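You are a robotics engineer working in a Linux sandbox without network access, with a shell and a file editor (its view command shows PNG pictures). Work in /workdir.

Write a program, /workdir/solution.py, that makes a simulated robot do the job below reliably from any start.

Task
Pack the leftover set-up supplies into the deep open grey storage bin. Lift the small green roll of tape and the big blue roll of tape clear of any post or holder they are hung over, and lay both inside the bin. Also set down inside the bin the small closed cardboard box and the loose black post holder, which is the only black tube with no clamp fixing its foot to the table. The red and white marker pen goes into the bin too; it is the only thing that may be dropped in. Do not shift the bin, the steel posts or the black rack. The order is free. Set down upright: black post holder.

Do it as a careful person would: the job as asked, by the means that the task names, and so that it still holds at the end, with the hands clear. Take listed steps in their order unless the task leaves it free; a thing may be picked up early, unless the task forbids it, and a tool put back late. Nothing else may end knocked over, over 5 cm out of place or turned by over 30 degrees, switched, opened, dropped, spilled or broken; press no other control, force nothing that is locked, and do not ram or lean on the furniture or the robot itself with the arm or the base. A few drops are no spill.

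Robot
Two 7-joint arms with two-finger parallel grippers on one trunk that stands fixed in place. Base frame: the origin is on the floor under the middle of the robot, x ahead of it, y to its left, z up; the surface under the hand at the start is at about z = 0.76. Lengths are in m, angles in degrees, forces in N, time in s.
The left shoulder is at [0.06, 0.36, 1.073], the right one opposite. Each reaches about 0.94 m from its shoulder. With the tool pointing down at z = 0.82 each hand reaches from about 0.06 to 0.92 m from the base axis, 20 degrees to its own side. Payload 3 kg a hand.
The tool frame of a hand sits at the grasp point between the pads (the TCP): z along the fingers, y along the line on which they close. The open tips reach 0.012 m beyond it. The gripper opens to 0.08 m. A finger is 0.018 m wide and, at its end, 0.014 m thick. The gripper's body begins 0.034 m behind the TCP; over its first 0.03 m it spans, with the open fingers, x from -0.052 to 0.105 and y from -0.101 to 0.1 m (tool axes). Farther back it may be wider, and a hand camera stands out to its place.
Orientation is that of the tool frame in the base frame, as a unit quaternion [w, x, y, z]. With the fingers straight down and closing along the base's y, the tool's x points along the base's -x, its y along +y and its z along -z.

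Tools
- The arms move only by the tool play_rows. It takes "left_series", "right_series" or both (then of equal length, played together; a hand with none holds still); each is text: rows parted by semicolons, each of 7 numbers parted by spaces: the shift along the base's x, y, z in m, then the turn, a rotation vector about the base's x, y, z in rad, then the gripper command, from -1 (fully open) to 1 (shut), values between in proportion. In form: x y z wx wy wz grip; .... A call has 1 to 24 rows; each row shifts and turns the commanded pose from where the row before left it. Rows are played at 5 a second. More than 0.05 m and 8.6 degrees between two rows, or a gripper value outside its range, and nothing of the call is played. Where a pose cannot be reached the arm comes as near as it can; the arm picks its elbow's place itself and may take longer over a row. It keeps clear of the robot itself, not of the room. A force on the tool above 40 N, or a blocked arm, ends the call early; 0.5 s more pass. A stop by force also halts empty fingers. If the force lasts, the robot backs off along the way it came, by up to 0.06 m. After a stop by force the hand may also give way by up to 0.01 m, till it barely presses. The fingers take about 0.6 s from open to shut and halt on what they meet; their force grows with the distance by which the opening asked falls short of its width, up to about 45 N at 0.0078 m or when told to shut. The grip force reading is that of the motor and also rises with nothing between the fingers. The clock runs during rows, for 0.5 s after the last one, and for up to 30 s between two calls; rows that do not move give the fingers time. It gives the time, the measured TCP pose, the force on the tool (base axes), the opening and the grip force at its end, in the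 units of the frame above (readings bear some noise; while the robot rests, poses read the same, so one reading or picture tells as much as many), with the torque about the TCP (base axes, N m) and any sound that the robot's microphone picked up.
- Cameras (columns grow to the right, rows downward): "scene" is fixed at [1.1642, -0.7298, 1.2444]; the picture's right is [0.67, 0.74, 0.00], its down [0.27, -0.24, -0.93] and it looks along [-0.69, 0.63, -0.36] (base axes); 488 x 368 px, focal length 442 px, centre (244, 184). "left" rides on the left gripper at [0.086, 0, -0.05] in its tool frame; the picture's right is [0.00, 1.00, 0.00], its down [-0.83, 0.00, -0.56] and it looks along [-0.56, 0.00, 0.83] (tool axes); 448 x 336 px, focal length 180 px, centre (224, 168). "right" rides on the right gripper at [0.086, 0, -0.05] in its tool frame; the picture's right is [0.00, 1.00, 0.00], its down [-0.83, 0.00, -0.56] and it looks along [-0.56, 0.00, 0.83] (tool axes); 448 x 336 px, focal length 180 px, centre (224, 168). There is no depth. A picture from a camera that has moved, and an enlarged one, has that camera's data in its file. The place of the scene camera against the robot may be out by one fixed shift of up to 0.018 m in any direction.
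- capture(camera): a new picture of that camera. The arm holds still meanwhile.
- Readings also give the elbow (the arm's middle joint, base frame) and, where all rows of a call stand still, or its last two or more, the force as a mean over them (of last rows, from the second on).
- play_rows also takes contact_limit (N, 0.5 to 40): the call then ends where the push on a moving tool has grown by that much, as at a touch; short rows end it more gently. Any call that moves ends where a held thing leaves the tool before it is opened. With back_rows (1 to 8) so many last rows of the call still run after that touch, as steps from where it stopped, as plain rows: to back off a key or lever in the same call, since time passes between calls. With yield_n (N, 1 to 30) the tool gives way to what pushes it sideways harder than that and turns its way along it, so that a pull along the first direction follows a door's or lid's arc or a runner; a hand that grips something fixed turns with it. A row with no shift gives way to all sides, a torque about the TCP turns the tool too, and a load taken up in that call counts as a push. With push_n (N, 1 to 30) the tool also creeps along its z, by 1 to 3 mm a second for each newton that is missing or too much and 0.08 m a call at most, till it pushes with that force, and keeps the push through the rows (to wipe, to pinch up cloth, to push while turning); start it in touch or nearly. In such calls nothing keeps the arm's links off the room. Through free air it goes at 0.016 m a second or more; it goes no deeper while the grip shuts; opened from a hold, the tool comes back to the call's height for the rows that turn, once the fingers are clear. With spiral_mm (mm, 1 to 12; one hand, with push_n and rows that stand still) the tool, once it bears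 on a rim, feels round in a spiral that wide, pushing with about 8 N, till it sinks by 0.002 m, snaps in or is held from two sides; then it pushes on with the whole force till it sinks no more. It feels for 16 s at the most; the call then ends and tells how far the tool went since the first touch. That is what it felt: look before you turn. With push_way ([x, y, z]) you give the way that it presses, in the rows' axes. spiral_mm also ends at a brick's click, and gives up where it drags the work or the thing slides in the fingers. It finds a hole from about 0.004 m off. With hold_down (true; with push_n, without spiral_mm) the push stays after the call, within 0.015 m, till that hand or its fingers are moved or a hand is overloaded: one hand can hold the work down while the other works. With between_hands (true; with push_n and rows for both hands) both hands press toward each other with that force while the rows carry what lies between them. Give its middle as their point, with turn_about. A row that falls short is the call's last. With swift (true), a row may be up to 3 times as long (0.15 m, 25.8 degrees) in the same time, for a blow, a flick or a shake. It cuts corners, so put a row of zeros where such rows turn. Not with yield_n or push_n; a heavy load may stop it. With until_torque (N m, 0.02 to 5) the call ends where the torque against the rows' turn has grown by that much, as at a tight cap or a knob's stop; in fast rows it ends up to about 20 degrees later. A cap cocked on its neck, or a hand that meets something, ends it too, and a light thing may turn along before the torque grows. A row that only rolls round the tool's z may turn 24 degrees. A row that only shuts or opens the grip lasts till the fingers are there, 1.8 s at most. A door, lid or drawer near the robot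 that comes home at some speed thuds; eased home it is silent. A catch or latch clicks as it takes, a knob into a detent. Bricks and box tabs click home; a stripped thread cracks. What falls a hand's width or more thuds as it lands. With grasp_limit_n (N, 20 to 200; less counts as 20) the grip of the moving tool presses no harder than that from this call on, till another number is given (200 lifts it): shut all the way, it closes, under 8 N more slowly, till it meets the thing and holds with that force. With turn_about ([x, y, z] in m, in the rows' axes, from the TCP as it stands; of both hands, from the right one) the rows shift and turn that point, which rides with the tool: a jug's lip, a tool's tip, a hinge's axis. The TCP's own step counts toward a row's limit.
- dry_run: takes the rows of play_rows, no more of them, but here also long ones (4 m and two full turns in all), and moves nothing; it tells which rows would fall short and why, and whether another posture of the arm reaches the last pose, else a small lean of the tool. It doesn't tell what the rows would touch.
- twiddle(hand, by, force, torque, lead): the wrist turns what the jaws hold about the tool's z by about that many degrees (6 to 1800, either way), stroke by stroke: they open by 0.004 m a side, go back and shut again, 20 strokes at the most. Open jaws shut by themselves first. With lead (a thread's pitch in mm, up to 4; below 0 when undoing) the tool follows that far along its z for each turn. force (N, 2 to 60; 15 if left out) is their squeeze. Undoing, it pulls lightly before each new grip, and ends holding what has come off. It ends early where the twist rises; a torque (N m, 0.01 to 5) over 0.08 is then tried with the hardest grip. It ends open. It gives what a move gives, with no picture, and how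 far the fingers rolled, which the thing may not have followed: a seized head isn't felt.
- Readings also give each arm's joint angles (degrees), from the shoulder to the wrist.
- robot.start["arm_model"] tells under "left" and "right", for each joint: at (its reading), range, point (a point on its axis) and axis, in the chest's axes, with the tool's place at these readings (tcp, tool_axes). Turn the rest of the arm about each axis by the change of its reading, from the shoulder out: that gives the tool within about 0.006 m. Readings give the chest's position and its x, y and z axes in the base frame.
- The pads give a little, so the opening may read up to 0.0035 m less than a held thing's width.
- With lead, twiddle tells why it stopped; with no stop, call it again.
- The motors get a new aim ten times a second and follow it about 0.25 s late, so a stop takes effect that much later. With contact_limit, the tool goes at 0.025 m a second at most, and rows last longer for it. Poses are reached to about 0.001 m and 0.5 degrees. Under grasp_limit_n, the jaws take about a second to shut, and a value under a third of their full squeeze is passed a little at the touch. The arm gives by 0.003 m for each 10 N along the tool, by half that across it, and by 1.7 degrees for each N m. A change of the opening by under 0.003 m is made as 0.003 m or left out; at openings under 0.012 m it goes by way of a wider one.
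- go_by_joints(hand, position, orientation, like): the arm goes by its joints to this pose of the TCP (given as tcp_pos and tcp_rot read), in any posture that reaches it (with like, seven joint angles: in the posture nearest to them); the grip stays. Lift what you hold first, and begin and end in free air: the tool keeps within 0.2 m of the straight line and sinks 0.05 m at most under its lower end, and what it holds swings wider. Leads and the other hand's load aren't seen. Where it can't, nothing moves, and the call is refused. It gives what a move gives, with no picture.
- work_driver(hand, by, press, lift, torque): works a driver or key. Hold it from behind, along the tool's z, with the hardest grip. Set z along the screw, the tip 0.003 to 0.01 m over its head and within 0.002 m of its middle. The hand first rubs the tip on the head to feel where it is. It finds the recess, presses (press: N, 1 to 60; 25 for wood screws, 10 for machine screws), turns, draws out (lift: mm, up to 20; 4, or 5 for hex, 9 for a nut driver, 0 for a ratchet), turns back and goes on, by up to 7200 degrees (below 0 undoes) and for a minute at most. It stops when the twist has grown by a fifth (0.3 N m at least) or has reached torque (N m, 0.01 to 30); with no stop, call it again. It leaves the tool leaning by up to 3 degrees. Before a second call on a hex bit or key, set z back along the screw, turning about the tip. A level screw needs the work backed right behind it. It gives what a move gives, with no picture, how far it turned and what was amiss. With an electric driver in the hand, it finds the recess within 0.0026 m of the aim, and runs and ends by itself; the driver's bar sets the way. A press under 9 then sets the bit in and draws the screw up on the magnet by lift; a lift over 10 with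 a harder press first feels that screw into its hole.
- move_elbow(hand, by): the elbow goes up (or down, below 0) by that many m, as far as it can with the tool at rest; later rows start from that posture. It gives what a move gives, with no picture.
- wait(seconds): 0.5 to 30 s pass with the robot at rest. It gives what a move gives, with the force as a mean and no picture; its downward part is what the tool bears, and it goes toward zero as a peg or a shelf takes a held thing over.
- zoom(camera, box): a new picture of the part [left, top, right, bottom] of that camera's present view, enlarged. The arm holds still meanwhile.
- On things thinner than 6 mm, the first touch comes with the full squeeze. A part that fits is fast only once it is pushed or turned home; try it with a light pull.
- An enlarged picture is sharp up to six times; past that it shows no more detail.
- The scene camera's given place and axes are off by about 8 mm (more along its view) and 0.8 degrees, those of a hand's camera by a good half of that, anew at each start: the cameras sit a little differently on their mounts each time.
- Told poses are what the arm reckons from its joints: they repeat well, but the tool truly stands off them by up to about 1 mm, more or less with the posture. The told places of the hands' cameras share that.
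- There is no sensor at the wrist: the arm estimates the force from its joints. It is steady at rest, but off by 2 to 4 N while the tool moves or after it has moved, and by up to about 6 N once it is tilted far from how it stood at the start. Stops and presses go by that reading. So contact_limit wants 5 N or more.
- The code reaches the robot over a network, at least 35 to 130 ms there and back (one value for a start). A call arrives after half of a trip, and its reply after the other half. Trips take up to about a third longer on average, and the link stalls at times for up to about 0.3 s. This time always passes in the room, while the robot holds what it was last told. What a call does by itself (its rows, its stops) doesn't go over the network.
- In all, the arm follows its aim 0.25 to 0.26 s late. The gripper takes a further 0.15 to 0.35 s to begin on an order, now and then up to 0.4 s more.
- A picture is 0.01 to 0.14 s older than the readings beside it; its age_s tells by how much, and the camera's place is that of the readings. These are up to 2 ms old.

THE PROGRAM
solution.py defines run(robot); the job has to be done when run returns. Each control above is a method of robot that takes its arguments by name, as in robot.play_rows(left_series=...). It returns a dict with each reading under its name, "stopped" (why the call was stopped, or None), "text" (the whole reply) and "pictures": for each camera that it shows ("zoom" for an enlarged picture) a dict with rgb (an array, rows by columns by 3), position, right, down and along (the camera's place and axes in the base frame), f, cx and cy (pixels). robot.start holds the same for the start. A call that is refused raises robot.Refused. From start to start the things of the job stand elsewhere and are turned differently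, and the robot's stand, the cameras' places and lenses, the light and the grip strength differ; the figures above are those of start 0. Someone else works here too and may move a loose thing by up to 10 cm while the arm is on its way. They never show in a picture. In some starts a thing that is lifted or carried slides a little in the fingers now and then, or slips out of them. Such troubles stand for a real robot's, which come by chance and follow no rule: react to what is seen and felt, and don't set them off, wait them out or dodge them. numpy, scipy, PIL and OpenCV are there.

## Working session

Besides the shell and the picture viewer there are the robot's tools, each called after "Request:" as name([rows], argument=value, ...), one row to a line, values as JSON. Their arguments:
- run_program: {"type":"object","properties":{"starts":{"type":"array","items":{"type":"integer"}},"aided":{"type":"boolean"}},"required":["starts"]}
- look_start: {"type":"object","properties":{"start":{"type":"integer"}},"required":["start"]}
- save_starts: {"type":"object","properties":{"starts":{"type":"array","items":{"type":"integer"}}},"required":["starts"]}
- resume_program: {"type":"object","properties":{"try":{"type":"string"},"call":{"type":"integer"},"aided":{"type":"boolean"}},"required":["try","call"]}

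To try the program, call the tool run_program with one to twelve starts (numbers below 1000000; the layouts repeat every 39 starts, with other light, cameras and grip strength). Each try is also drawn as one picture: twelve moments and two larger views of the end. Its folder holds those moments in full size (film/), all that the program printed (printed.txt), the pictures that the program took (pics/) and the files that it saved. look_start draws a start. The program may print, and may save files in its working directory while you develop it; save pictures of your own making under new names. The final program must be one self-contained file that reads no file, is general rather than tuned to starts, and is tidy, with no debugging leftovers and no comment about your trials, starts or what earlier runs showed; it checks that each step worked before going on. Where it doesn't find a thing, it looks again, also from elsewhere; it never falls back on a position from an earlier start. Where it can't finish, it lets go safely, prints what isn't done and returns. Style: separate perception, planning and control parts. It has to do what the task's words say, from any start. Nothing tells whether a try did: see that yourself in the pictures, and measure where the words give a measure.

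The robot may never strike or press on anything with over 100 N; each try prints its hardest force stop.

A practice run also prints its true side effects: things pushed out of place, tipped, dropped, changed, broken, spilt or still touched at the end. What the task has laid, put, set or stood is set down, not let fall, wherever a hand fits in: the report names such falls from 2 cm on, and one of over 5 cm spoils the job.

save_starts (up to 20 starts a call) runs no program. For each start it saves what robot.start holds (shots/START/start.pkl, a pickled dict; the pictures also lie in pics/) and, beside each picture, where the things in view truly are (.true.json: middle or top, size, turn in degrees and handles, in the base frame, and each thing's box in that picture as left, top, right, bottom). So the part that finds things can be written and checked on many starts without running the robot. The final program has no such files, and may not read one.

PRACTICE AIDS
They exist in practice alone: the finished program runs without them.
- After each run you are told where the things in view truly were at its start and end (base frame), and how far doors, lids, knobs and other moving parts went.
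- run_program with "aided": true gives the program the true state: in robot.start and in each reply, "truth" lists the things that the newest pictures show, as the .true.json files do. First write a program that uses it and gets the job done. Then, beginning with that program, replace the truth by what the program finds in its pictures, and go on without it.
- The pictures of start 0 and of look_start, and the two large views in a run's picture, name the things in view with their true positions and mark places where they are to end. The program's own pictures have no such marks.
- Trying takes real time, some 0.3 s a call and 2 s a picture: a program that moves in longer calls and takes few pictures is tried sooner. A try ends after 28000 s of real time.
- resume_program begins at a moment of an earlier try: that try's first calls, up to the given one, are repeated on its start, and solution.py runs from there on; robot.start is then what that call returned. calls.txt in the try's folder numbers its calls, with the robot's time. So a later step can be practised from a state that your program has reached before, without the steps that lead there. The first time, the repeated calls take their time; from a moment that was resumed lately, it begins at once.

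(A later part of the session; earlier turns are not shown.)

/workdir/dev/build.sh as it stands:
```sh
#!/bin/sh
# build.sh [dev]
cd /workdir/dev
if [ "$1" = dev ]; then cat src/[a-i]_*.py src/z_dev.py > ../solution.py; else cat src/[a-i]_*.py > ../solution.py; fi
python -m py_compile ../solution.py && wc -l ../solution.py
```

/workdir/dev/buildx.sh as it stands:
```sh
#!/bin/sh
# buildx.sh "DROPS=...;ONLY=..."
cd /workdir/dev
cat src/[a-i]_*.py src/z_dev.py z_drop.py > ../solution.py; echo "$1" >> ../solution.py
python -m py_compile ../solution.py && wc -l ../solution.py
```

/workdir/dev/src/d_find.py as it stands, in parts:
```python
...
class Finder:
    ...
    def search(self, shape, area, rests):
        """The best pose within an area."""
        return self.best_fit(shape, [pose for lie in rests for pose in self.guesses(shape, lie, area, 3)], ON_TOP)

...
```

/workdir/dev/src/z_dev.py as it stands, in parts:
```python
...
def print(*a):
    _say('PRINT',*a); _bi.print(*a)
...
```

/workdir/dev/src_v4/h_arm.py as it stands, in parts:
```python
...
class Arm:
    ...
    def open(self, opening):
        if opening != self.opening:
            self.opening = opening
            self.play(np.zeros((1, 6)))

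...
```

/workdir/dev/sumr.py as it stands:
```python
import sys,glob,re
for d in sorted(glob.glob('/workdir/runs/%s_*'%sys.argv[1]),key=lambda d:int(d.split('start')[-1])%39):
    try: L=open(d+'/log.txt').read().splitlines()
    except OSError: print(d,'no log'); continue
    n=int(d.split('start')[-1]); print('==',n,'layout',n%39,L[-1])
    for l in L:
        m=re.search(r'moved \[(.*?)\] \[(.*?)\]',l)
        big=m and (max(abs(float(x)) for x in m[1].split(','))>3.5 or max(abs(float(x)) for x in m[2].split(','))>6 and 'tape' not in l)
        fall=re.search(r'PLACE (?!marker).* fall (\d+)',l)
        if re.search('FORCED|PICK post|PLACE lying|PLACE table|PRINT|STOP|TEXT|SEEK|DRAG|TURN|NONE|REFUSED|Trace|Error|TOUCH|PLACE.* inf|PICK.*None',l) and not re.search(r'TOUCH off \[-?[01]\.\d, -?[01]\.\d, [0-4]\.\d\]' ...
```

Request:
run_program(starts=[119,123,124,126,128,129], aided=true)

```text
start 119: the program crashed; ended at 0 s after 0 calls; force stops 0; side effects: none; picture: runs/023_start119/film.png
truly, at the start (base frame, m): masking tape middle [0.67, 0.133, 0.772], turned -90.0 degrees; parts bin top [0.624, -0.08, 0.764], turned 28.0 degrees; short screw box middle [0.729, -0.347, 0.785], turned 152.0 degrees; insulating tape middle [0.81, 0.335, 0.784], turned -90.0 degrees; tall post holder middle [0.665, 0.15, 0.795], turned -90.0 degrees; marker pen middle [0.556, 0.289, 0.769], turned 77.0 degrees; parts bin middle [0.624, -0.08, 0.822], turned 28.0 degrees; upper mirror knob middle [0.817, 0.118, 0.862], turned to 0.0 degrees (shut 0.0, open 120.0); lower mirror knob middle [0.841, 0.142, 0.828], turned to 0.0 degrees (shut 0.0, open 120.0); short optical post middle [0.81, 0.29, 0.791], turned -90.0 degrees; long optical post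 middle [0.81, 0.329, 0.803], turned -90.0 degrees; beam shutter middle [0.86, -0.342, 0.865], slid to 0.0 (shut 0.0, open 0.025); waveplate lever middle [0.864, -0.079, 0.854], turned to -0.0 degrees (shut 0.0, open 46.0); post rack middle [0.81, 0.27, 0.773], turned -90.0 degrees; filter wheel middle [0.884, -0.268, 0.845], turned to 0.0 degrees (shut 0.0, open 270.0)
truly, at the end (base frame, m): masking tape middle [0.67, 0.133, 0.772], turned -90.0 degrees; parts bin top [0.624, -0.08, 0.764], turned 28.0 degrees; short screw box middle [0.729, -0.347, 0.785], turned 152.0 degrees; insulating tape middle [0.81, 0.335, 0.784], turned -90.0 degrees; tall post holder middle [0.665, 0.15, 0.795], turned -90.0 degrees; marker pen middle [0.556, 0.289, 0.769], turned 77.0 degrees; parts bin middle [0.624, -0.08, 0.822], turned 28.0 degrees; upper mirror knob middle [0.817, 0.118, 0.862], turned to 0.0 degrees (shut 0.0, open 120.0); lower mirror knob middle [0.841, 0.142, 0.828], turned to 0.0 degrees (shut 0.0, open 120.0); short optical post middle [0.81, 0.29, 0.791], turned -90.0 degrees; long optical post middle [0.81, 0.329, 0.803], turned -90.0 degrees; beam shutter middle [0.86, -0.342, 0.865], slid to 0.0 (shut 0.0, open 0.025); waveplate lever middle [0.864, -0.079, 0.854], turned to -0.0 degrees (shut 0.0, open 46.0); post rack middle [0.81, 0.27, 0.773], turned -90.0 degrees; filter wheel middle [0.884, -0.268, 0.845], turned to 0.0 degrees (shut 0.0, open 270.0)
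truly, parts that move: upper mirror knob turns from 0 (shut) to 120 (open) degrees: 0 at the start, 0 to 0 on the way, 0 at the end; lower mirror knob turns from 0 (shut) to 120 (open) degrees: 0 at the start, 0 to 0 on the way, 0 at the end; beam shutter slides from 0 (shut) to 25 (open) mm: 0 at the start, 0 to 0 on the way, 0 at the end; waveplate lever turns from 0 (shut) to 46 (open) degrees: -0 at the start, -0 to -0 on the way, -0 at the end; filter wheel turns from 0 (shut) to 270 (open) degrees: 0 at the start, 0 to 0 on the way, 0 at the end
Traceback (most recent call last):
  File "solution.py", line 1893, in <module>
    _pl=Planner.placing
        ^^^^^^^^^^^^^^^
AttributeError: type object 'Planner' has no attribute 'placing'

start 123: the program crashed; ended at 0 s after 0 calls; force stops 0; side effects: none; picture: runs/023_start123/film.png
truly, at the start (base frame, m): masking tape middle [0.62, 0.133, 0.772], turned -90.0 degrees; parts bin top [0.565, -0.082, 0.764], turned -88.0 degrees; short screw box middle [0.523, -0.415, 0.785], turned -129.0 degrees; insulating tape middle [0.76, 0.335, 0.784], turned -90.0 degrees; tall post holder middle [0.615, 0.15, 0.795], turned -90.0 degrees; marker pen middle [0.661, 0.266, 0.769], turned 47.0 degrees; parts bin middle [0.565, -0.082, 0.822], turned -88.0 degrees; upper mirror knob middle [0.767, 0.118, 0.862], turned to 0.0 degrees (shut 0.0, open 120.0); lower mirror knob middle [0.791, 0.142, 0.828], turned to 0.0 degrees (shut 0.0, open 120.0); hex key middle [0.735, -0.19, 0.762], turned -90.0 degrees; waveplate lever middle [0.814, -0.079, 0.854], turned to -0.0 degrees (shut 0.0, open 46.0); beam shutter middle [0.81, -0.342, 0.865], slid to 0.0 (shut 0.0, open 0.025); long optical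 post middle [0.76, 0.329, 0.803], turned -90.0 degrees; short optical post middle [0.76, 0.29, 0.791], turned -90.0 degrees; filter wheel middle [0.834, -0.268, 0.845], turned to 0.0 degrees (shut 0.0, open 270.0); cured mirror middle [0.733, -0.05, 0.768], turned -98.0 degrees
truly, at the end (base frame, m): masking tape middle [0.62, 0.133, 0.772], turned -90.0 degrees; parts bin top [0.565, -0.082, 0.764], turned -88.0 degrees; short screw box middle [0.523, -0.415, 0.785], turned -129.0 degrees; insulating tape middle [0.76, 0.335, 0.784], turned -90.0 degrees; tall post holder middle [0.615, 0.15, 0.795], turned -90.0 degrees; marker pen middle [0.661, 0.266, 0.769], turned 47.0 degrees; parts bin middle [0.565, -0.082, 0.822], turned -88.0 degrees; upper mirror knob middle [0.767, 0.118, 0.862], turned to 0.0 degrees (shut 0.0, open 120.0); lower mirror knob middle [0.791, 0.142, 0.828], turned to 0.0 degrees (shut 0.0, open 120.0); hex key middle [0.735, -0.19, 0.762], turned -90.0 degrees; waveplate lever middle [0.814, -0.079, 0.854], turned to -0.0 degrees (shut 0.0, open 46.0); beam shutter middle [0.81, -0.342, 0.865], slid to 0.0 (shut 0.0, open 0.025); long optical post middle [0.76, 0.329, 0.803], turned -90.0 degrees; short optical post middle [0.76, 0.29, 0.791], turned -90.0 degrees; filter wheel middle [0.834, -0.268, 0.845], turned to 0.0 degrees (shut 0.0, open 270.0); cured mirror middle [0.733, -0.05, 0.768], turned -98.0 degrees
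truly, parts that move: upper mirror knob turns from 0 (shut) to 120 (open) degrees: 0 at the start, 0 to 0 on the way, 0 at the end; lower mirror knob turns from 0 (shut) to 120 (open) degrees: 0 at the start, 0 to 0 on the way, 0 at the end; waveplate lever turns from 0 (shut) to 46 (open) degrees: -0 at the start, -0 to -0 on the way, -0 at the end; beam shutter slides from 0 (shut) to 25 (open) mm: 0 at the start, 0 to 0 on the way, 0 at the end; filter wheel turns from 0 (shut) to 270 (open) degrees: 0 at the start, 0 to 0 on the way, 0 at the end
Traceback (most recent call last):
  File "solution.py", line 1893, in <module>
    _pl=Planner.placing
        ^^^^^^^^^^^^^^^
AttributeError: type object 'Planner' has no attribute 'placing'

start 124: the program crashed; ended at 0 s after 0 calls; force stops 0; side effects: none; picture: runs/023_start124/film.png
truly, at the start (base frame, m): masking tape middle [0.57, 0.183, 0.772], turned -90.0 degrees; parts bin top [0.507, -0.043, 0.764], turned -112.0 degrees; short screw box middle [0.538, -0.358, 0.785], turned -90.0 degrees; insulating tape middle [0.71, 0.385, 0.784], turned -90.0 degrees; tall post holder middle [0.566, 0.2, 0.795], turned -90.0 degrees; marker pen middle [0.435, 0.583, 0.769], turned 53.0 degrees; parts bin middle [0.507, -0.043, 0.822], turned -112.0 degrees; upper mirror knob middle [0.717, 0.168, 0.862], turned to 0.0 degrees (shut 0.0, open 120.0); beam shutter middle [0.76, -0.292, 0.865], slid to 0.0 (shut 0.0, open 0.025); waveplate lever middle [0.764, -0.029, 0.854], turned to -0.0 degrees (shut 0.0, open 46.0); filter wheel middle [0.784, -0.218, 0.845], turned to 0.0 degrees (shut 0.0, open 270.0); hex key middle [0.685, -0.14, 0.762], turned -90.0 degrees
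truly, at the end (base frame, m): masking tape middle [0.57, 0.183, 0.772], turned -90.0 degrees; parts bin top [0.507, -0.043, 0.764], turned -112.0 degrees; short screw box middle [0.538, -0.358, 0.785], turned -90.0 degrees; insulating tape middle [0.71, 0.385, 0.784], turned -90.0 degrees; tall post holder middle [0.566, 0.2, 0.795], turned -90.0 degrees; marker pen middle [0.435, 0.583, 0.769], turned 53.0 degrees; parts bin middle [0.507, -0.043, 0.822], turned -112.0 degrees; upper mirror knob middle [0.717, 0.168, 0.862], turned to 0.0 degrees (shut 0.0, open 120.0); beam shutter middle [0.76, -0.292, 0.865], slid to 0.0 (shut 0.0, open 0.025); waveplate lever middle [0.764, -0.029, 0.854], turned to -0.0 degrees (shut 0.0, open 46.0); filter wheel middle [0.784, -0.218, 0.845], turned to 0.0 degrees (shut 0.0, open 270.0); hex key middle [0.685, -0.14, 0.762], turned -90.0 degrees
truly, parts that move: upper mirror knob turns from 0 (shut) to 120 (open) degrees: 0 at the start, 0 to 0 on the way, 0 at the end; beam shutter slides from 0 (shut) to 25 (open) mm: 0 at the start, 0 to 0 on the way, 0 at the end; waveplate lever turns from 0 (shut) to 46 (open) degrees: -0 at the start, -0 to -0 on the way, -0 at the end; filter wheel turns from 0 (shut) to 270 (open) degrees: 0 at the start, 0 to 0 on the way, 0 at the end
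Traceback (most recent call last):
  File "solution.py", line 1893, in <module>
    _pl=Planner.placing
        ^^^^^^^^^^^^^^^
AttributeError: type object 'Planner' has no attribute 'placing'

start 126: the program crashed; ended at 0 s after 0 calls; force stops 0; side effects: none; picture: runs/023_start126/film.png
truly, at the start (base frame, m): masking tape middle [0.62, 0.133, 0.772], turned -90.0 degrees; parts bin top [0.521, -0.064, 0.764], turned -7.0 degrees; short screw box middle [0.638, -0.42, 0.785], turned -88.0 degrees; insulating tape middle [0.76, 0.335, 0.784], turned -90.0 degrees; tall post holder middle [0.615, 0.15, 0.795], turned -90.0 degrees; marker pen middle [0.542, 0.381, 0.769], turned -147.0 degrees; parts bin middle [0.521, -0.064, 0.822], turned -7.0 degrees; long optical post middle [0.76, 0.329, 0.803], turned -90.0 degrees; short optical post middle [0.76, 0.29, 0.791], turned -90.0 degrees; upper mirror knob middle [0.767, 0.118, 0.862], turned to 0.0 degrees (shut 0.0, open 120.0); beam shutter middle [0.81, -0.342, 0.865], slid to 0.0 (shut 0.0, open 0.025); post rack middle [0.76, 0.27, 0.773], turned -90.0 degrees; filter wheel middle [0.834, -0.268, 0.845], turned to 0.0 degrees (shut 0.0, open 270.0); waveplate lever middle [0.814, -0.078, 0.854], turned to -0.0 degrees (shut 0.0, open 46.0); lower mirror knob middle [0.791, 0.142, 0.828], turned to 0.0 degrees (shut 0.0, open 120.0); lid middle [0.77, 0.56, 0.81], turned -90.0 degrees
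truly, at the end (base frame, m): masking tape middle [0.62, 0.133, 0.772], turned -90.0 degrees; parts bin top [0.521, -0.064, 0.764], turned -7.0 degrees; short screw box middle [0.638, -0.42, 0.785], turned -88.0 degrees; insulating tape middle [0.76, 0.335, 0.784], turned -90.0 degrees; tall post holder middle [0.615, 0.15, 0.795], turned -90.0 degrees; marker pen middle [0.542, 0.381, 0.769], turned -147.0 degrees; parts bin middle [0.521, -0.064, 0.822], turned -7.0 degrees; long optical post middle [0.76, 0.329, 0.803], turned -90.0 degrees; short optical post middle [0.76, 0.29, 0.791], turned -90.0 degrees; upper mirror knob middle [0.767, 0.118, 0.862], turned to 0.0 degrees (shut 0.0, open 120.0); beam shutter middle [0.81, -0.342, 0.865], slid to 0.0 (shut 0.0, open 0.025); post rack middle [0.76, 0.27, 0.773], turned -90.0 degrees; filter wheel middle [0.834, -0.268, 0.845], turned to 0.0 degrees (shut 0.0, open 270.0); waveplate lever middle [0.814, -0.078, 0.854], turned to -0.0 degrees (shut 0.0, open 46.0); lower mirror knob middle [0.791, 0.142, 0.828], turned to 0.0 degrees (shut 0.0, open 120.0); lid middle [0.77, 0.56, 0.81], turned -90.0 degrees
truly, parts that move: upper mirror knob turns from 0 (shut) to 120 (open) degrees: 0 at the start, 0 to 0 on the way, 0 at the end; beam shutter slides from 0 (shut) to 25 (open) mm: 0 at the start, 0 to 0 on the way, 0 at the end; filter wheel turns from 0 (shut) to 270 (open) degrees: 0 at the start, 0 to 0 on the way, 0 at the end; waveplate lever turns from 0 (shut) to 46 (open) degrees: -0 at the start, -0 to -0 on the way, -0 at the end; lower mirror knob turns from 0 (shut) to 120 (open) degrees: 0 at the start, 0 to 0 on the way, 0 at the end
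Traceback (most recent call last):
  File "solution.py", line 1893, in <module>
    _pl=Planner.placing
        ^^^^^^^^^^^^^^^
AttributeError: type object 'Planner' has no attribute 'placing'

start 128: the program crashed; ended at 0 s after 0 calls; force stops 0; side effects: none; picture: runs/023_start128/film.png
truly, at the start (base frame, m): masking tape middle [0.67, 0.083, 0.772], turned -90.0 degrees; parts bin top [0.602, -0.127, 0.764], turned 109.0 degrees; short screw box middle [0.589, -0.344, 0.785], turned 11.0 degrees; insulating tape middle [0.81, 0.285, 0.784], turned -90.0 degrees; tall post holder middle [0.665, 0.1, 0.795], turned -90.0 degrees; marker pen middle [0.57, 0.424, 0.769], turned -106.0 degrees; parts bin middle [0.602, -0.127, 0.822], turned 109.0 degrees; beam shutter middle [0.86, -0.392, 0.865], slid to 0.0 (shut 0.0, open 0.025); filter wheel middle [0.884, -0.318, 0.845], turned to 0.0 degrees (shut 0.0, open 270.0)
truly, at the end (base frame, m): masking tape middle [0.67, 0.083, 0.772], turned -90.0 degrees; parts bin top [0.602, -0.127, 0.764], turned 109.0 degrees; short screw box middle [0.589, -0.344, 0.785], turned 11.0 degrees; insulating tape middle [0.81, 0.285, 0.784], turned -90.0 degrees; tall post holder middle [0.665, 0.1, 0.795], turned -90.0 degrees; marker pen middle [0.57, 0.424, 0.769], turned -106.0 degrees; parts bin middle [0.602, -0.127, 0.822], turned 109.0 degrees; beam shutter middle [0.86, -0.392, 0.865], slid to 0.0 (shut 0.0, open 0.025); filter wheel middle [0.884, -0.318, 0.845], turned to 0.0 degrees (shut 0.0, open 270.0)
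truly, parts that move: beam shutter slides from 0 (shut) to 25 (open) mm: 0 at the start, 0 to 0 on the way, 0 at the end; filter wheel turns from 0 (shut) to 270 (open) degrees: 0 at the start, 0 to 0 on the way, 0 at the end
Traceback (most recent call last):
  File "solution.py", line 1893, in <module>
    _pl=Planner.placing
        ^^^^^^^^^^^^^^^
AttributeError: type object 'Planner' has no attribute 'placing'

start 129: the program crashed; ended at 0 s after 0 calls; force stops 0; side effects: none; picture: runs/023_start129/film.png
truly, at the start (base frame, m): masking tape middle [0.67, 0.133, 0.772], turned -90.0 degrees; parts bin top [0.646, -0.128, 0.764], turned -173.0 degrees; short screw box middle [0.75, -0.445, 0.785], turned 133.0 degrees; insulating tape middle [0.81, 0.335, 0.784], turned -90.0 degrees; tall post holder middle [0.665, 0.15, 0.795], turned -90.0 degrees; marker pen middle [0.64, 0.457, 0.769], turned 69.0 degrees; parts bin middle [0.646, -0.128, 0.822], turned -173.0 degrees; long optical post middle [0.81, 0.329, 0.803], turned -90.0 degrees; upper mirror knob middle [0.817, 0.118, 0.862], turned to 0.0 degrees (shut 0.0, open 120.0); short optical post middle [0.81, 0.29, 0.791], turned -90.0 degrees; post rack middle [0.81, 0.27, 0.773], turned -90.0 degrees; lower mirror knob middle [0.841, 0.142, 0.828], turned to 0.0 degrees (shut 0.0, open 120.0)
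truly, at the end (base frame, m): masking tape middle [0.67, 0.133, 0.772], turned -90.0 degrees; parts bin top [0.646, -0.128, 0.764], turned -173.0 degrees; short screw box middle [0.75, -0.445, 0.785], turned 133.0 degrees; insulating tape middle [0.81, 0.335, 0.784], turned -90.0 degrees; tall post holder middle [0.665, 0.15, 0.795], turned -90.0 degrees; marker pen middle [0.64, 0.457, 0.769], turned 69.0 degrees; parts bin middle [0.646, -0.128, 0.822], turned -173.0 degrees; long optical post middle [0.81, 0.329, 0.803], turned -90.0 degrees; upper mirror knob middle [0.817, 0.118, 0.862], turned to 0.0 degrees (shut 0.0, open 120.0); short optical post middle [0.81, 0.29, 0.791], turned -90.0 degrees; post rack middle [0.81, 0.27, 0.773], turned -90.0 degrees; lower mirror knob middle [0.841, 0.142, 0.828], turned to 0.0 degrees (shut 0.0, open 120.0)
truly, parts that move: upper mirror knob turns from 0 (shut) to 120 (open) degrees: 0 at the start, 0 to 0 on the way, 0 at the end; lower mirror knob turns from 0 (shut) to 120 (open) degrees: 0 at the start, 0 to 0 on the way, 0 at the end
Traceback (most recent call last):
  File "solution.py", line 1893, in <module>
    _pl=Planner.placing
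        ^^^^^^^^^^^^^^^
AttributeError: type object 'Planner' has no attribute 'placing'
```

```bash
cd /workdir/dev; sed -i '/^_pl=Planner.placing/d' z_drop.py; sed -i 's#python -m py_compile ../solution.py#python -c "import runpy; runpy.run_path(\\"../solution.py\\")"#' build.sh buildx.sh; python -m pyflakes --version 2>&1 | head -1; ./buildx.sh "DROPS=[(HOLDER,['lift','rise','travel','down'])]; ONLY=[HOLDER]"
```

```text
python3.13: No module named pyflakes
1902 ../solution.py
```

Request:
run_program(starts=[119,123,124,126,128,129], aided=true)

```text
start 119: the program ran to its end; ended at 247 s after 118 calls; force stops 0; side effects: none; picture: runs/024_start119/film.png
truly, at the start (base frame, m): masking tape middle [0.67, 0.133, 0.772], turned -90.0 degrees; parts bin top [0.624, -0.08, 0.764], turned 28.0 degrees; short screw box middle [0.729, -0.347, 0.785], turned 152.0 degrees; insulating tape middle [0.81, 0.335, 0.784], turned -90.0 degrees; tall post holder middle [0.665, 0.15, 0.795], turned -90.0 degrees; marker pen middle [0.556, 0.289, 0.769], turned 77.0 degrees; parts bin middle [0.624, -0.08, 0.822], turned 28.0 degrees; upper mirror knob middle [0.817, 0.118, 0.862], turned to 0.0 degrees (shut 0.0, open 120.0); lower mirror knob middle [0.841, 0.142, 0.828], turned to 0.0 degrees (shut 0.0, open 120.0); short optical post middle [0.81, 0.29, 0.791], turned -90.0 degrees; long optical post middle [0.81, 0.329, 0.803], turned -90.0 degrees; beam shutter middle [0.86, -0.342, 0.865], slid to 0.0 (shut 0.0, open 0.025); waveplate lever middle [0.864, -0.079, 0.854], turned to -0.0 degrees (shut 0.0, open 46.0); post rack middle [0.81, 0.27, 0.773], turned -90.0 degrees; filter wheel middle [0.884, -0.268, 0.845], turned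 to 0.0 degrees (shut 0.0, open 270.0)
truly, at the end (base frame, m): masking tape middle [0.67, 0.133, 0.772], turned -90.0 degrees; parts bin top [0.624, -0.08, 0.764], turned 28.0 degrees; short screw box middle [0.729, -0.347, 0.785], turned 152.0 degrees; insulating tape middle [0.81, 0.335, 0.784], turned -90.0 degrees; tall post holder middle [0.696, -0.122, 0.799], turned -70.0 degrees; marker pen middle [0.556, 0.289, 0.769], turned 77.0 degrees; parts bin middle [0.624, -0.08, 0.823], turned 28.0 degrees
truly, parts that move: upper mirror knob turns from 0 (shut) to 120 (open) degrees: 0 at the start, 0 to 0 on the way, 0 at the end; lower mirror knob turns from 0 (shut) to 120 (open) degrees: 0 at the start, 0 to 0 on the way, 0 at the end; beam shutter slides from 0 (shut) to 25 (open) mm: 0 at the start, 0 to 0 on the way, 0 at the end; waveplate lever turns from 0 (shut) to 46 (open) degrees: -0 at the start, -0 to -0 on the way, -0 at the end; filter wheel turns from 0 (shut) to 270 (open) degrees: 0 at the start, 0 to 0 on the way, 0 at the end
post holder: forced: the held thing left the tool
Not done: green tape, blue tape, box, marker pen

start 123: the program ran to its end; ended at 334 s after 168 calls; force stops 0; side effects: none; picture: runs/024_start123/film.png
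truly, at the start (base frame, m): masking tape middle [0.62, 0.133, 0.772], turned -90.0 degrees; parts bin top [0.565, -0.082, 0.764], turned -88.0 degrees; short screw box middle [0.523, -0.415, 0.785], turned -129.0 degrees; insulating tape middle [0.76, 0.335, 0.784], turned -90.0 degrees; tall post holder middle [0.615, 0.15, 0.795], turned -90.0 degrees; marker pen middle [0.661, 0.266, 0.769], turned 47.0 degrees; parts bin middle [0.565, -0.082, 0.822], turned -88.0 degrees; upper mirror knob middle [0.767, 0.118, 0.862], turned to 0.0 degrees (shut 0.0, open 120.0); lower mirror knob middle [0.791, 0.142, 0.828], turned to 0.0 degrees (shut 0.0, open 120.0); hex key middle [0.735, -0.19, 0.762], turned -90.0 degrees; waveplate lever middle [0.814, -0.079, 0.854], turned to -0.0 degrees (shut 0.0, open 46.0); beam shutter middle [0.81, -0.342, 0.865], slid to 0.0 (shut 0.0, open 0.025); long optical post middle [0.76, 0.329, 0.803], turned -90.0 degrees; short optical post middle [0.76, 0.29, 0.791], turned -90.0 degrees; filter wheel middle [0.834, -0.268, 0.845], turned to 0.0 degrees (shut 0.0, open 270.0); cured mirror middle [0.733, -0.05, 0.768], turned -98.0 degrees
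truly, at the end (base frame, m): masking tape middle [0.62, 0.132, 0.772], turned -90.0 degrees; parts bin top [0.565, -0.082, 0.764], turned -88.0 degrees; short screw box middle [0.523, -0.415, 0.785], turned -129.0 degrees; insulating tape middle [0.76, 0.335, 0.784], turned -90.0 degrees; tall post holder middle [0.501, -0.134, 0.799], turned -82.0 degrees; marker pen middle [0.661, 0.266, 0.769], turned 47.0 degrees; parts bin middle [0.565, -0.082, 0.823], turned -88.0 degrees
truly, parts that move: upper mirror knob turns from 0 (shut) to 120 (open) degrees: 0 at the start, 0 to 0 on the way, 0 at the end; lower mirror knob turns from 0 (shut) to 120 (open) degrees: 0 at the start, 0 to 0 on the way, 0 at the end; waveplate lever turns from 0 (shut) to 46 (open) degrees: -0 at the start, -0 to -0 on the way, -0 at the end; beam shutter slides from 0 (shut) to 25 (open) mm: 0 at the start, 0 to 0 on the way, 0 at the end; filter wheel turns from 0 (shut) to 270 (open) degrees: 0 at the start, 0 to 0 on the way, 0 at the end; pump laser shutter slides from 0 (shut) to 40 (open) mm: 40 at the start, 40 to 40 on the way, 40 at the end
post holder: forced: the held thing left the tool
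post holder: it cannot be set down there as it is held
Not done: green tape, blue tape, box, marker pen

start 124: the program ran to its end; ended at 337 s after 178 calls; force stops 0; side effects: none; picture: runs/024_start124/film.png
truly, at the start (base frame, m): masking tape middle [0.57, 0.183, 0.772], turned -90.0 degrees; parts bin top [0.507, -0.043, 0.764], turned -112.0 degrees; short screw box middle [0.538, -0.358, 0.785], turned -90.0 degrees; insulating tape middle [0.71, 0.385, 0.784], turned -90.0 degrees; tall post holder middle [0.566, 0.2, 0.795], turned -90.0 degrees; marker pen middle [0.435, 0.583, 0.769], turned 53.0 degrees; parts bin middle [0.507, -0.043, 0.822], turned -112.0 degrees; upper mirror knob middle [0.717, 0.168, 0.862], turned to 0.0 degrees (shut 0.0, open 120.0); beam shutter middle [0.76, -0.292, 0.865], slid to 0.0 (shut 0.0, open 0.025); waveplate lever middle [0.764, -0.029, 0.854], turned to -0.0 degrees (shut 0.0, open 46.0); filter wheel middle [0.784, -0.218, 0.845], turned to 0.0 degrees (shut 0.0, open 270.0); hex key middle [0.685, -0.14, 0.762], turned -90.0 degrees
truly, at the end (base frame, m): masking tape middle [0.571, 0.184, 0.772], turned -90.0 degrees; parts bin top [0.507, -0.043, 0.764], turned -112.0 degrees; short screw box middle [0.538, -0.358, 0.785], turned -90.0 degrees; insulating tape middle [0.71, 0.385, 0.784], turned -90.0 degrees; tall post holder middle [0.43, -0.06, 0.799], turned -104.0 degrees; marker pen middle [0.435, 0.583, 0.769], turned 53.0 degrees; parts bin middle [0.507, -0.043, 0.823], turned -112.0 degrees
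truly, parts that move: upper mirror knob turns from 0 (shut) to 120 (open) degrees: 0 at the start, 0 to 0 on the way, 0 at the end; beam shutter slides from 0 (shut) to 25 (open) mm: 0 at the start, 0 to 0 on the way, 0 at the end; waveplate lever turns from 0 (shut) to 46 (open) degrees: -0 at the start, -0 to -0 on the way, -0 at the end; filter wheel turns from 0 (shut) to 270 (open) degrees: 0 at the start, 0 to 0 on the way, 0 at the end; lower mirror knob turns from 0 (shut) to 120 (open) degrees: 0 at the start, 0 to 0 on the way, 0 at the end; laser key switch turns from 0 (shut) to 90 (open) degrees: 0 at the start, 0 to 0 on the way, 0 at the end; emission button slides from 0 (shut) to 4 (open) mm: -0 at the start, -0 to -0 on the way, -0 at the end; pump laser shutter slides from 0 (shut) to 40 (open) mm: 40 at the start, 40 to 40 on the way, 40 at the end
post holder: forced: the held thing left the tool
post holder: it cannot be set down there as it is held
Not done: green tape, blue tape, box, marker pen

start 126: the program ran to its end; ended at 251 s after 132 calls; force stops 0; side effects: none; picture: runs/024_start126/film.png
truly, at the start (base frame, m): masking tape middle [0.62, 0.133, 0.772], turned -90.0 degrees; parts bin top [0.521, -0.064, 0.764], turned -7.0 degrees; short screw box middle [0.638, -0.42, 0.785], turned -88.0 degrees; insulating tape middle [0.76, 0.335, 0.784], turned -90.0 degrees; tall post holder middle [0.615, 0.15, 0.795], turned -90.0 degrees; marker pen middle [0.542, 0.381, 0.769], turned -147.0 degrees; parts bin middle [0.521, -0.064, 0.822], turned -7.0 degrees; long optical post middle [0.76, 0.329, 0.803], turned -90.0 degrees; short optical post middle [0.76, 0.29, 0.791], turned -90.0 degrees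; upper mirror knob middle [0.767, 0.118, 0.862], turned to 0.0 degrees (shut 0.0, open 120.0); beam shutter middle [0.81, -0.342, 0.865], slid to 0.0 (shut 0.0, open 0.025); post rack middle [0.76, 0.27, 0.773], turned -90.0 degrees; filter wheel middle [0.834, -0.268, 0.845], turned to 0.0 degrees (shut 0.0, open 270.0); waveplate lever middle [0.814, -0.078, 0.854], turned to -0.0 degrees (shut 0.0, open 46.0); lower mirror knob middle [0.791, 0.142, 0.828], turned to 0.0 degrees (shut 0.0, open 120.0); lid middle [0.77, 0.56, 0.81], turned -90.0 degrees
truly, at the end (base frame, m): masking tape middle [0.62, 0.133, 0.772], turned -90.0 degrees; parts bin top [0.521, -0.064, 0.764], turned -7.0 degrees; short screw box middle [0.638, -0.42, 0.785], turned -88.0 degrees; insulating tape middle [0.76, 0.335, 0.784], turned -90.0 degrees; tall post holder middle [0.47, -0.122, 0.799], turned 5.0 degrees; marker pen middle [0.542, 0.381, 0.769], turned -147.0 degrees; parts bin middle [0.521, -0.064, 0.823], turned -7.0 degrees
truly, parts that move: upper mirror knob turns from 0 (shut) to 120 (open) degrees: 0 at the start, 0 to 0 on the way, 0 at the end; beam shutter slides from 0 (shut) to 25 (open) mm: 0 at the start, 0 to 0 on the way, 0 at the end; filter wheel turns from 0 (shut) to 270 (open) degrees: 0 at the start, 0 to 0 on the way, 0 at the end; waveplate lever turns from 0 (shut) to 46 (open) degrees: -0 at the start, -0 to -0 on the way, -0 at the end; lower mirror knob turns from 0 (shut) to 120 (open) degrees: 0 at the start, 0 to 0 on the way, 0 at the end
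post holder: stopped in row 7 (left hand): the held thing left the tool; the commanded pose is now the measured one
post holder: forced: the held thing left the tool
Not done: green tape, blue tape, box, marker pen

start 128: the program ran to its end; ended at 237 s after 121 calls; force stops 0; side effects: none; picture: runs/024_start128/film.png
truly, at the start (base frame, m): masking tape middle [0.67, 0.083, 0.772], turned -90.0 degrees; parts bin top [0.602, -0.127, 0.764], turned 109.0 degrees; short screw box middle [0.589, -0.344, 0.785], turned 11.0 degrees; insulating tape middle [0.81, 0.285, 0.784], turned -90.0 degrees; tall post holder middle [0.665, 0.1, 0.795], turned -90.0 degrees; marker pen middle [0.57, 0.424, 0.769], turned -106.0 degrees; parts bin middle [0.602, -0.127, 0.822], turned 109.0 degrees; beam shutter middle [0.86, -0.392, 0.865], slid to 0.0 (shut 0.0, open 0.025); filter wheel middle [0.884, -0.318, 0.845], turned to 0.0 degrees (shut 0.0, open 270.0)
truly, at the end (base frame, m): masking tape middle [0.67, 0.083, 0.772], turned -90.0 degrees; parts bin top [0.602, -0.127, 0.764], turned 109.0 degrees; short screw box middle [0.589, -0.344, 0.785], turned 11.0 degrees; insulating tape middle [0.81, 0.285, 0.784], turned -90.0 degrees; tall post holder middle [0.646, -0.06, 0.799], turned 115.0 degrees; marker pen middle [0.57, 0.424, 0.769], turned -106.0 degrees; parts bin middle [0.602, -0.127, 0.823], turned 109.0 degrees
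truly, parts that move: beam shutter slides from 0 (shut) to 25 (open) mm: 0 at the start, 0 to 0 on the way, 0 at the end; filter wheel turns from 0 (shut) to 270 (open) degrees: 0 at the start, 0 to 0 on the way, 0 at the end; upper mirror knob turns from 0 (shut) to 120 (open) degrees: 0 at the start, 0 to 0 on the way, 0 at the end; lower mirror knob turns from 0 (shut) to 120 (open) degrees: 0 at the start, 0 to 0 on the way, 0 at the end; waveplate lever turns from 0 (shut) to 46 (open) degrees: -0 at the start, -0 to -0 on the way, -0 at the end
post holder: forced: the held thing left the tool
Not done: green tape, blue tape, box, marker pen

start 129: the program ran to its end; ended at 276 s after 136 calls; force stops 0; side effects: none; picture: runs/024_start129/film.png
truly, at the start (base frame, m): masking tape middle [0.67, 0.133, 0.772], turned -90.0 degrees; parts bin top [0.646, -0.128, 0.764], turned -173.0 degrees; short screw box middle [0.75, -0.445, 0.785], turned 133.0 degrees; insulating tape middle [0.81, 0.335, 0.784], turned -90.0 degrees; tall post holder middle [0.665, 0.15, 0.795], turned -90.0 degrees; marker pen middle [0.64, 0.457, 0.769], turned 69.0 degrees; parts bin middle [0.646, -0.128, 0.822], turned -173.0 degrees; long optical post middle [0.81, 0.329, 0.803], turned -90.0 degrees; upper mirror knob middle [0.817, 0.118, 0.862], turned to 0.0 degrees (shut 0.0, open 120.0); short optical post middle [0.81, 0.29, 0.791], turned -90.0 degrees; post rack middle [0.81, 0.27, 0.773], turned -90.0 degrees; lower mirror knob middle [0.841, 0.142, 0.828], turned to 0.0 degrees (shut 0.0, open 120.0)
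truly, at the end (base frame, m): masking tape middle [0.67, 0.133, 0.772], turned -90.0 degrees; parts bin top [0.646, -0.128, 0.764], turned -173.0 degrees; short screw box middle [0.75, -0.445, 0.785], turned 133.0 degrees; insulating tape middle [0.81, 0.335, 0.784], turned -90.0 degrees; tall post holder middle [0.682, -0.051, 0.799], turned -47.0 degrees; marker pen middle [0.64, 0.457, 0.769], turned 69.0 degrees; parts bin middle [0.646, -0.128, 0.823], turned -173.0 degrees
truly, parts that move: upper mirror knob turns from 0 (shut) to 120 (open) degrees: 0 at the start, 0 to 0 on the way, 0 at the end; lower mirror knob turns from 0 (shut) to 120 (open) degrees: 0 at the start, 0 to 0 on the way, 0 at the end; waveplate lever turns from 0 (shut) to 46 (open) degrees: -0 at the start, -0 to -0 on the way, -0 at the end; filter wheel turns from 0 (shut) to 270 (open) degrees: 0 at the start, 0 to 0 on the way, 0 at the end; beam shutter slides from 0 (shut) to 25 (open) mm: 0 at the start, 0 to 0 on the way, 0 at the end
post holder: forced: the held thing left the tool
Not done: green tape, blue tape, box, marker pen
```

```bash
cd /workdir/dev; rm -rf src_v4; cp -r src src_v4; python sumr.py 024 | cut -c1-165 | grep -v "TEXT\|PRINT Not\|forced:"
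```

```text
== 119 layout 2 [118 247s 108c] end
   [ 53  99s  47c] PICK post holder left 1.1  [0.667, 0.151, 0.061] [-91.0, 20.0, 0.0]
   [ 65 125s  48c] FORCED DROP post holder rise at [0.66, 0.152, 0.187] bin [0.141, 0.187]
   [ 77 143s  98c]    SEEK post holder [21, 22, 23] 1.17 [0.695, 0.143, 0.033] err [-0.3, 0.1, -0.6] yaw -21.6 tilt 55/55
   [ 77 143s  99c] PICK post holder left 7.7  [0.713, 0.151, 0.05] [-155.0, -17.0, 0.0]
== 123 layout 6 [168 334s 115c] end
   [ 54 101s  46c] PICK post holder left 0.8  [0.617, 0.148, 0.061] [-101.0, 12.0, 0.0]
   [ 71 134s  48c] FORCED DROP post holder rise at [0.611, 0.15, 0.151] bin [-0.23, 0.058]
   [ 89 162s  98c]    SEEK post holder [21, 22, 23] 1.09 [0.643, 0.12, 0.032] err [0.0, -1.1, -1.1] yaw 21.3 tilt 58/58
   [ 89 162s  99c] PICK post holder right 29.5  [0.643, 0.12, 0.04] [145.0, -4.0, -0.0]
   [105 220s 103c] PLACE post holder inf
   [105 220s 103c] PRINT post holder: it cannot be set down there as it is held
   [106 222s 104c] PLACE table post holder 2.5 tool [0.195, 0.034, 0.042] [28.0, 54.0, -0.0] rest [0.189, 0.031, 0.035] fall 2
   [115 241s 104c] STOP play_rows stopped in row 14 (right hand): the force on the tool changed by as much as was asked; the commanded pose now  [1.0, 2.1, 0.3]
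   [128 261s 108c] PICK post holder right 0.3  [0.595, -0.27, 0.061] [-97.0, 20.0, 0.0]
   [152 308s 112c] STOP play_rows stopped in row 14 (right hand): the force on the tool changed by as much as was asked; the commanded pose now  [1.8, 0.5, 1.0]
== 124 layout 7 [178 337s 121c] end
   [ 56 100s  46c] PICK post holder left 0.8  [0.567, 0.2, 0.061] [-101.0, 12.0, 0.0]
   [ 75 132s  49c]    in_hand post holder 21 1.16/1.16 moved [-0.5, 0.5, 13.5] [1.0, -1.0, -1.0] gap 0.0378 err [0.8, 2.3, 2.4] yaw -8.8 tilt 1/0
   [ 76 134s  49c] FORCED DROP post holder travel at [0.525, 0.14, 0.19] bin [-0.175, -0.052]
   [ 93 159s  99c]    SEEK post holder [22, 23, 24] 1.03 [0.481, 0.097, 0.014] err [0.2, 0.2, -0.2] yaw 179.7 tilt 87/93
   [ 93 159s 100c] PICK post holder None inf cramped
   [ 93 159s 100c] TURN post holder None inf True
   [101 199s 105c] PICK post holder right 55.6  [0.478, 0.102, 0.02] [124.0, 47.0, 0.0]
   [118 232s 110c] PLACE post holder inf
   [118 232s 110c] PRINT post holder: it cannot be set down there as it is held
   [119 235s 110c] PLACE table post holder 3.3 tool [0.194, 0.029, 0.04] [-88.0, -42.0, -0.0] rest [0.195, 0.02, 0.035] fall -0
   [128 252s 111c] STOP play_rows stopped in row 14 (right hand): the force on the tool changed by as much as was asked; the commanded pose now  [-1.6, -1.0, 0.5]
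   [141 270s 114c] PICK post holder right 0.8  [0.446, -0.235, 0.061] [-30.0, 12.0, 0.0]
   [162 309s 118c] STOP play_rows stopped in row 14 (right hand): the force on the tool changed by as much as was asked; the commanded pose now  [-0.9, -1.8, 0.4]
== 126 layout 9 [132 251s  71c] end
   [ 54 101s  46c] PICK post holder left 0.8  [0.618, 0.149, 0.061] [-101.0, 12.0, 0.0]
   [ 70 130s  48c] STOP play_rows stopped in row 7 (left hand): the held thing left the tool; the commanded pose is now the measured one [0.2, 0.8, -1.1]
   [ 70 130s  48c]    TOUCH off [-0.2, 0.4, -42.3] F [0.2, 0.8, -1.1] gap 0.0235
   [ 70 130s  48c] PRINT post holder: stopped in row 7 (left hand): the held thing left the tool; the commanded pose is now the measured one
   [ 73 136s  48c] FORCED DROP post holder rise at [0.611, 0.151, 0.171] bin [0.061, 0.223]
   [ 90 160s  64c]    SEEK post holder [21, 22, 23] 1.18 [0.612, 0.154, 0.035] err [-0.1, -0.8, 0.0] yaw -11.0 tilt 0/0
   [ 90 160s  64c] PICK post holder left 0.8  [0.619, 0.153, 0.061] [-95.0, 12.0, 0.0]
   [116 224s  68c] STOP play_rows stopped in row 14 (left hand): the force on the tool changed by as much as was asked; the commanded pose now l [0.7, 1.0, 0.1]
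== 128 layout 11 [121 237s  71c] end
   [ 51 100s  47c] PICK post holder left 1.2  [0.667, 0.098, 0.061] [78.0, 20.0, 0.0]
   [ 68 133s  49c] FORCED DROP post holder rise at [0.66, 0.099, 0.169] bin [0.196, -0.131]
   [ 81 150s  63c]    SEEK post holder [21, 22, 23] 1.20 [0.66, 0.098, 0.035] err [-0.6, -0.4, 0.0] yaw -10.4 tilt 0/0
   [ 81 150s  64c] PICK post holder left 1.2  [0.667, 0.097, 0.061] [81.0, 20.0, 0.0]
   [104 208s  68c] STOP play_rows stopped in row 14 (left hand): the force on the tool changed by as much as was asked; the commanded pose now l [-1.3, 0.2, 0.3]
== 129 layout 12 [136 276s 114c] end
   [ 54 100s  46c] PICK post holder left 0.8  [0.666, 0.148, 0.061] [-101.0, 12.0, 0.0]
   [ 69 129s  49c] FORCED DROP post holder travel at [0.663, 0.115, 0.205] bin [-0.045, -0.239]
   [ 86 154s  99c]    SEEK post holder [22, 23, 24] 1.14 [0.691, 0.151, 0.033] err [1.2, -0.5, -0.8] yaw 6.7 tilt 52/52
   [ 99 204s 106c] PICK post holder left 6.7  [0.7, 0.167, 0.052] [-122.0, -27.0, -0.0]
   [120 248s 112c] STOP play_rows stopped in row 14 (left hand): the force on the tool changed by as much as was asked; the commanded pose now l [-1.4, -0.7, 2.2]
```

```bash
cd /workdir/runs; for d in 01[4-9]_* 02*_*; do [ -f $d/log.txt ] || continue; grep -H "PRINT.*\(left the tool\|slipped\)" $d/log.txt | grep -v forced | sed 's/log.txt//' | cut -c1-110; done; echo; python - <<'EOF'
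import glob,re
for f in sorted(glob.glob('/workdir/runs/0[12]*/log.txt')):
    for l in open(f):
        m=re.search(r'in_hand (\D+) \d+ \S+ moved \[(.*?)\] \[(.*?)\] gap (\S+)',l)
        if m and float(m[2].split(',')[2])>3.5: print(f[14:26],m[1],m[2],'|',m[3],m[4])
EOF
```

```text
015_start3/:[214 378s  59c] PRINT blue tape: stopped in row 4 (right hand): the held thing left the tool; the 
017_start102/:[131 240s  52c] PRINT post holder: it has slipped out of the fingers
017_start102/:[163 319s  84c] PRINT blue tape: stopped in row 5 (left hand): the held thing left the tool; the
017_start79/:[139 233s  53c] PRINT post holder: it has slipped out of the fingers
017_start82/:[ 70 136s  42c] PRINT green tape: stopped (left hand): the held thing left the tool; the commande
017_start86/:[182 324s  67c] PRINT blue tape: stopped in row 14 (left hand): the held thing left the tool; the
017_start86/:[214 386s  80c] PRINT blue tape: stopped in row 7 (left hand): the held thing left the tool; the 
017_start86/:[248 456s  93c] PRINT blue tape: stopped in row 5 (left hand): the held thing left the tool; the 
017_start93/:[123 220s  51c] PRINT post holder: stopped in row 12 (right hand): the held thing left the tool; 
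017_start93/:[167 322s  82c] PRINT blue tape: stopped in row 16 (left hand): the held thing left the tool; the
017_start93/:[360 694s 151c] PRINT post holder: stopped in row 8 (left hand): the held thing left the tool; th
017_start93/:[392 767s 170c] PRINT post holder: stopped in row 8 (left hand): the held thing left the tool; th
022_start122/:[ 83 144s  36c] PRINT post holder: it has slipped out of the fingers
024_start126/:[ 70 130s  48c] PRINT post holder: stopped in row 7 (left hand): the held thing left the tool; t

014_start10/ box -2.6, 0.2, 5.8 | -0.0, -1.0, -0.0 0.059
014_start16/ box 1.7, 0.5, 4.9 | -1.0, 1.0, -1.0 0.0592
015_start10/ post holder -2.8, -1.7, 22.0 | -1.0, 0.0, 1.0 0.0389
015_start10/ post holder 13.9, 0.4, 9.7 | -3.0, -6.0, 3.0 0.0389
015_start25/ post holder 15.0, -0.8, 5.0 | -2.0, -4.0, 2.0 0.0385
015_start25/ post holder 5.9, -2.3, 4.5 | -3.0, -17.0, -1.0 0.0238
015_start25/ post holder -15.0, -2.4, 16.0 | 1.0, 5.0, -2.0 0.0238
017_start79/ green tape -4.9, -0.0, 6.1 | 0.0, -4.0, 0.0 0.0593
017_start86/ box -2.4, 0.2, 10.0 | -1.0, -3.0, -1.0 0.0588
017_start86/ marker pen 0.4, 0.6, 4.0 | -1.0, -2.0, -0.0 0.0156
017_start98/ box -0.2, -0.7, 4.9 | -3.0, -1.0, -2.0 0.059
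020_start126 post holder -6.4, 1.8, 15.0 | 0.0, 0.0, -3.0 0.0383
020_start128 post holder -3.0, -0.4, 4.3 | -1.0, -0.0, 1.0 0.0244
020_start129 post holder -16.9, -0.3, 14.6 | 3.0, 11.0, -2.0 0.0384
024_start124 post holder -0.5, 0.5, 13.5 | 1.0, -1.0, -1.0 0.0378
```

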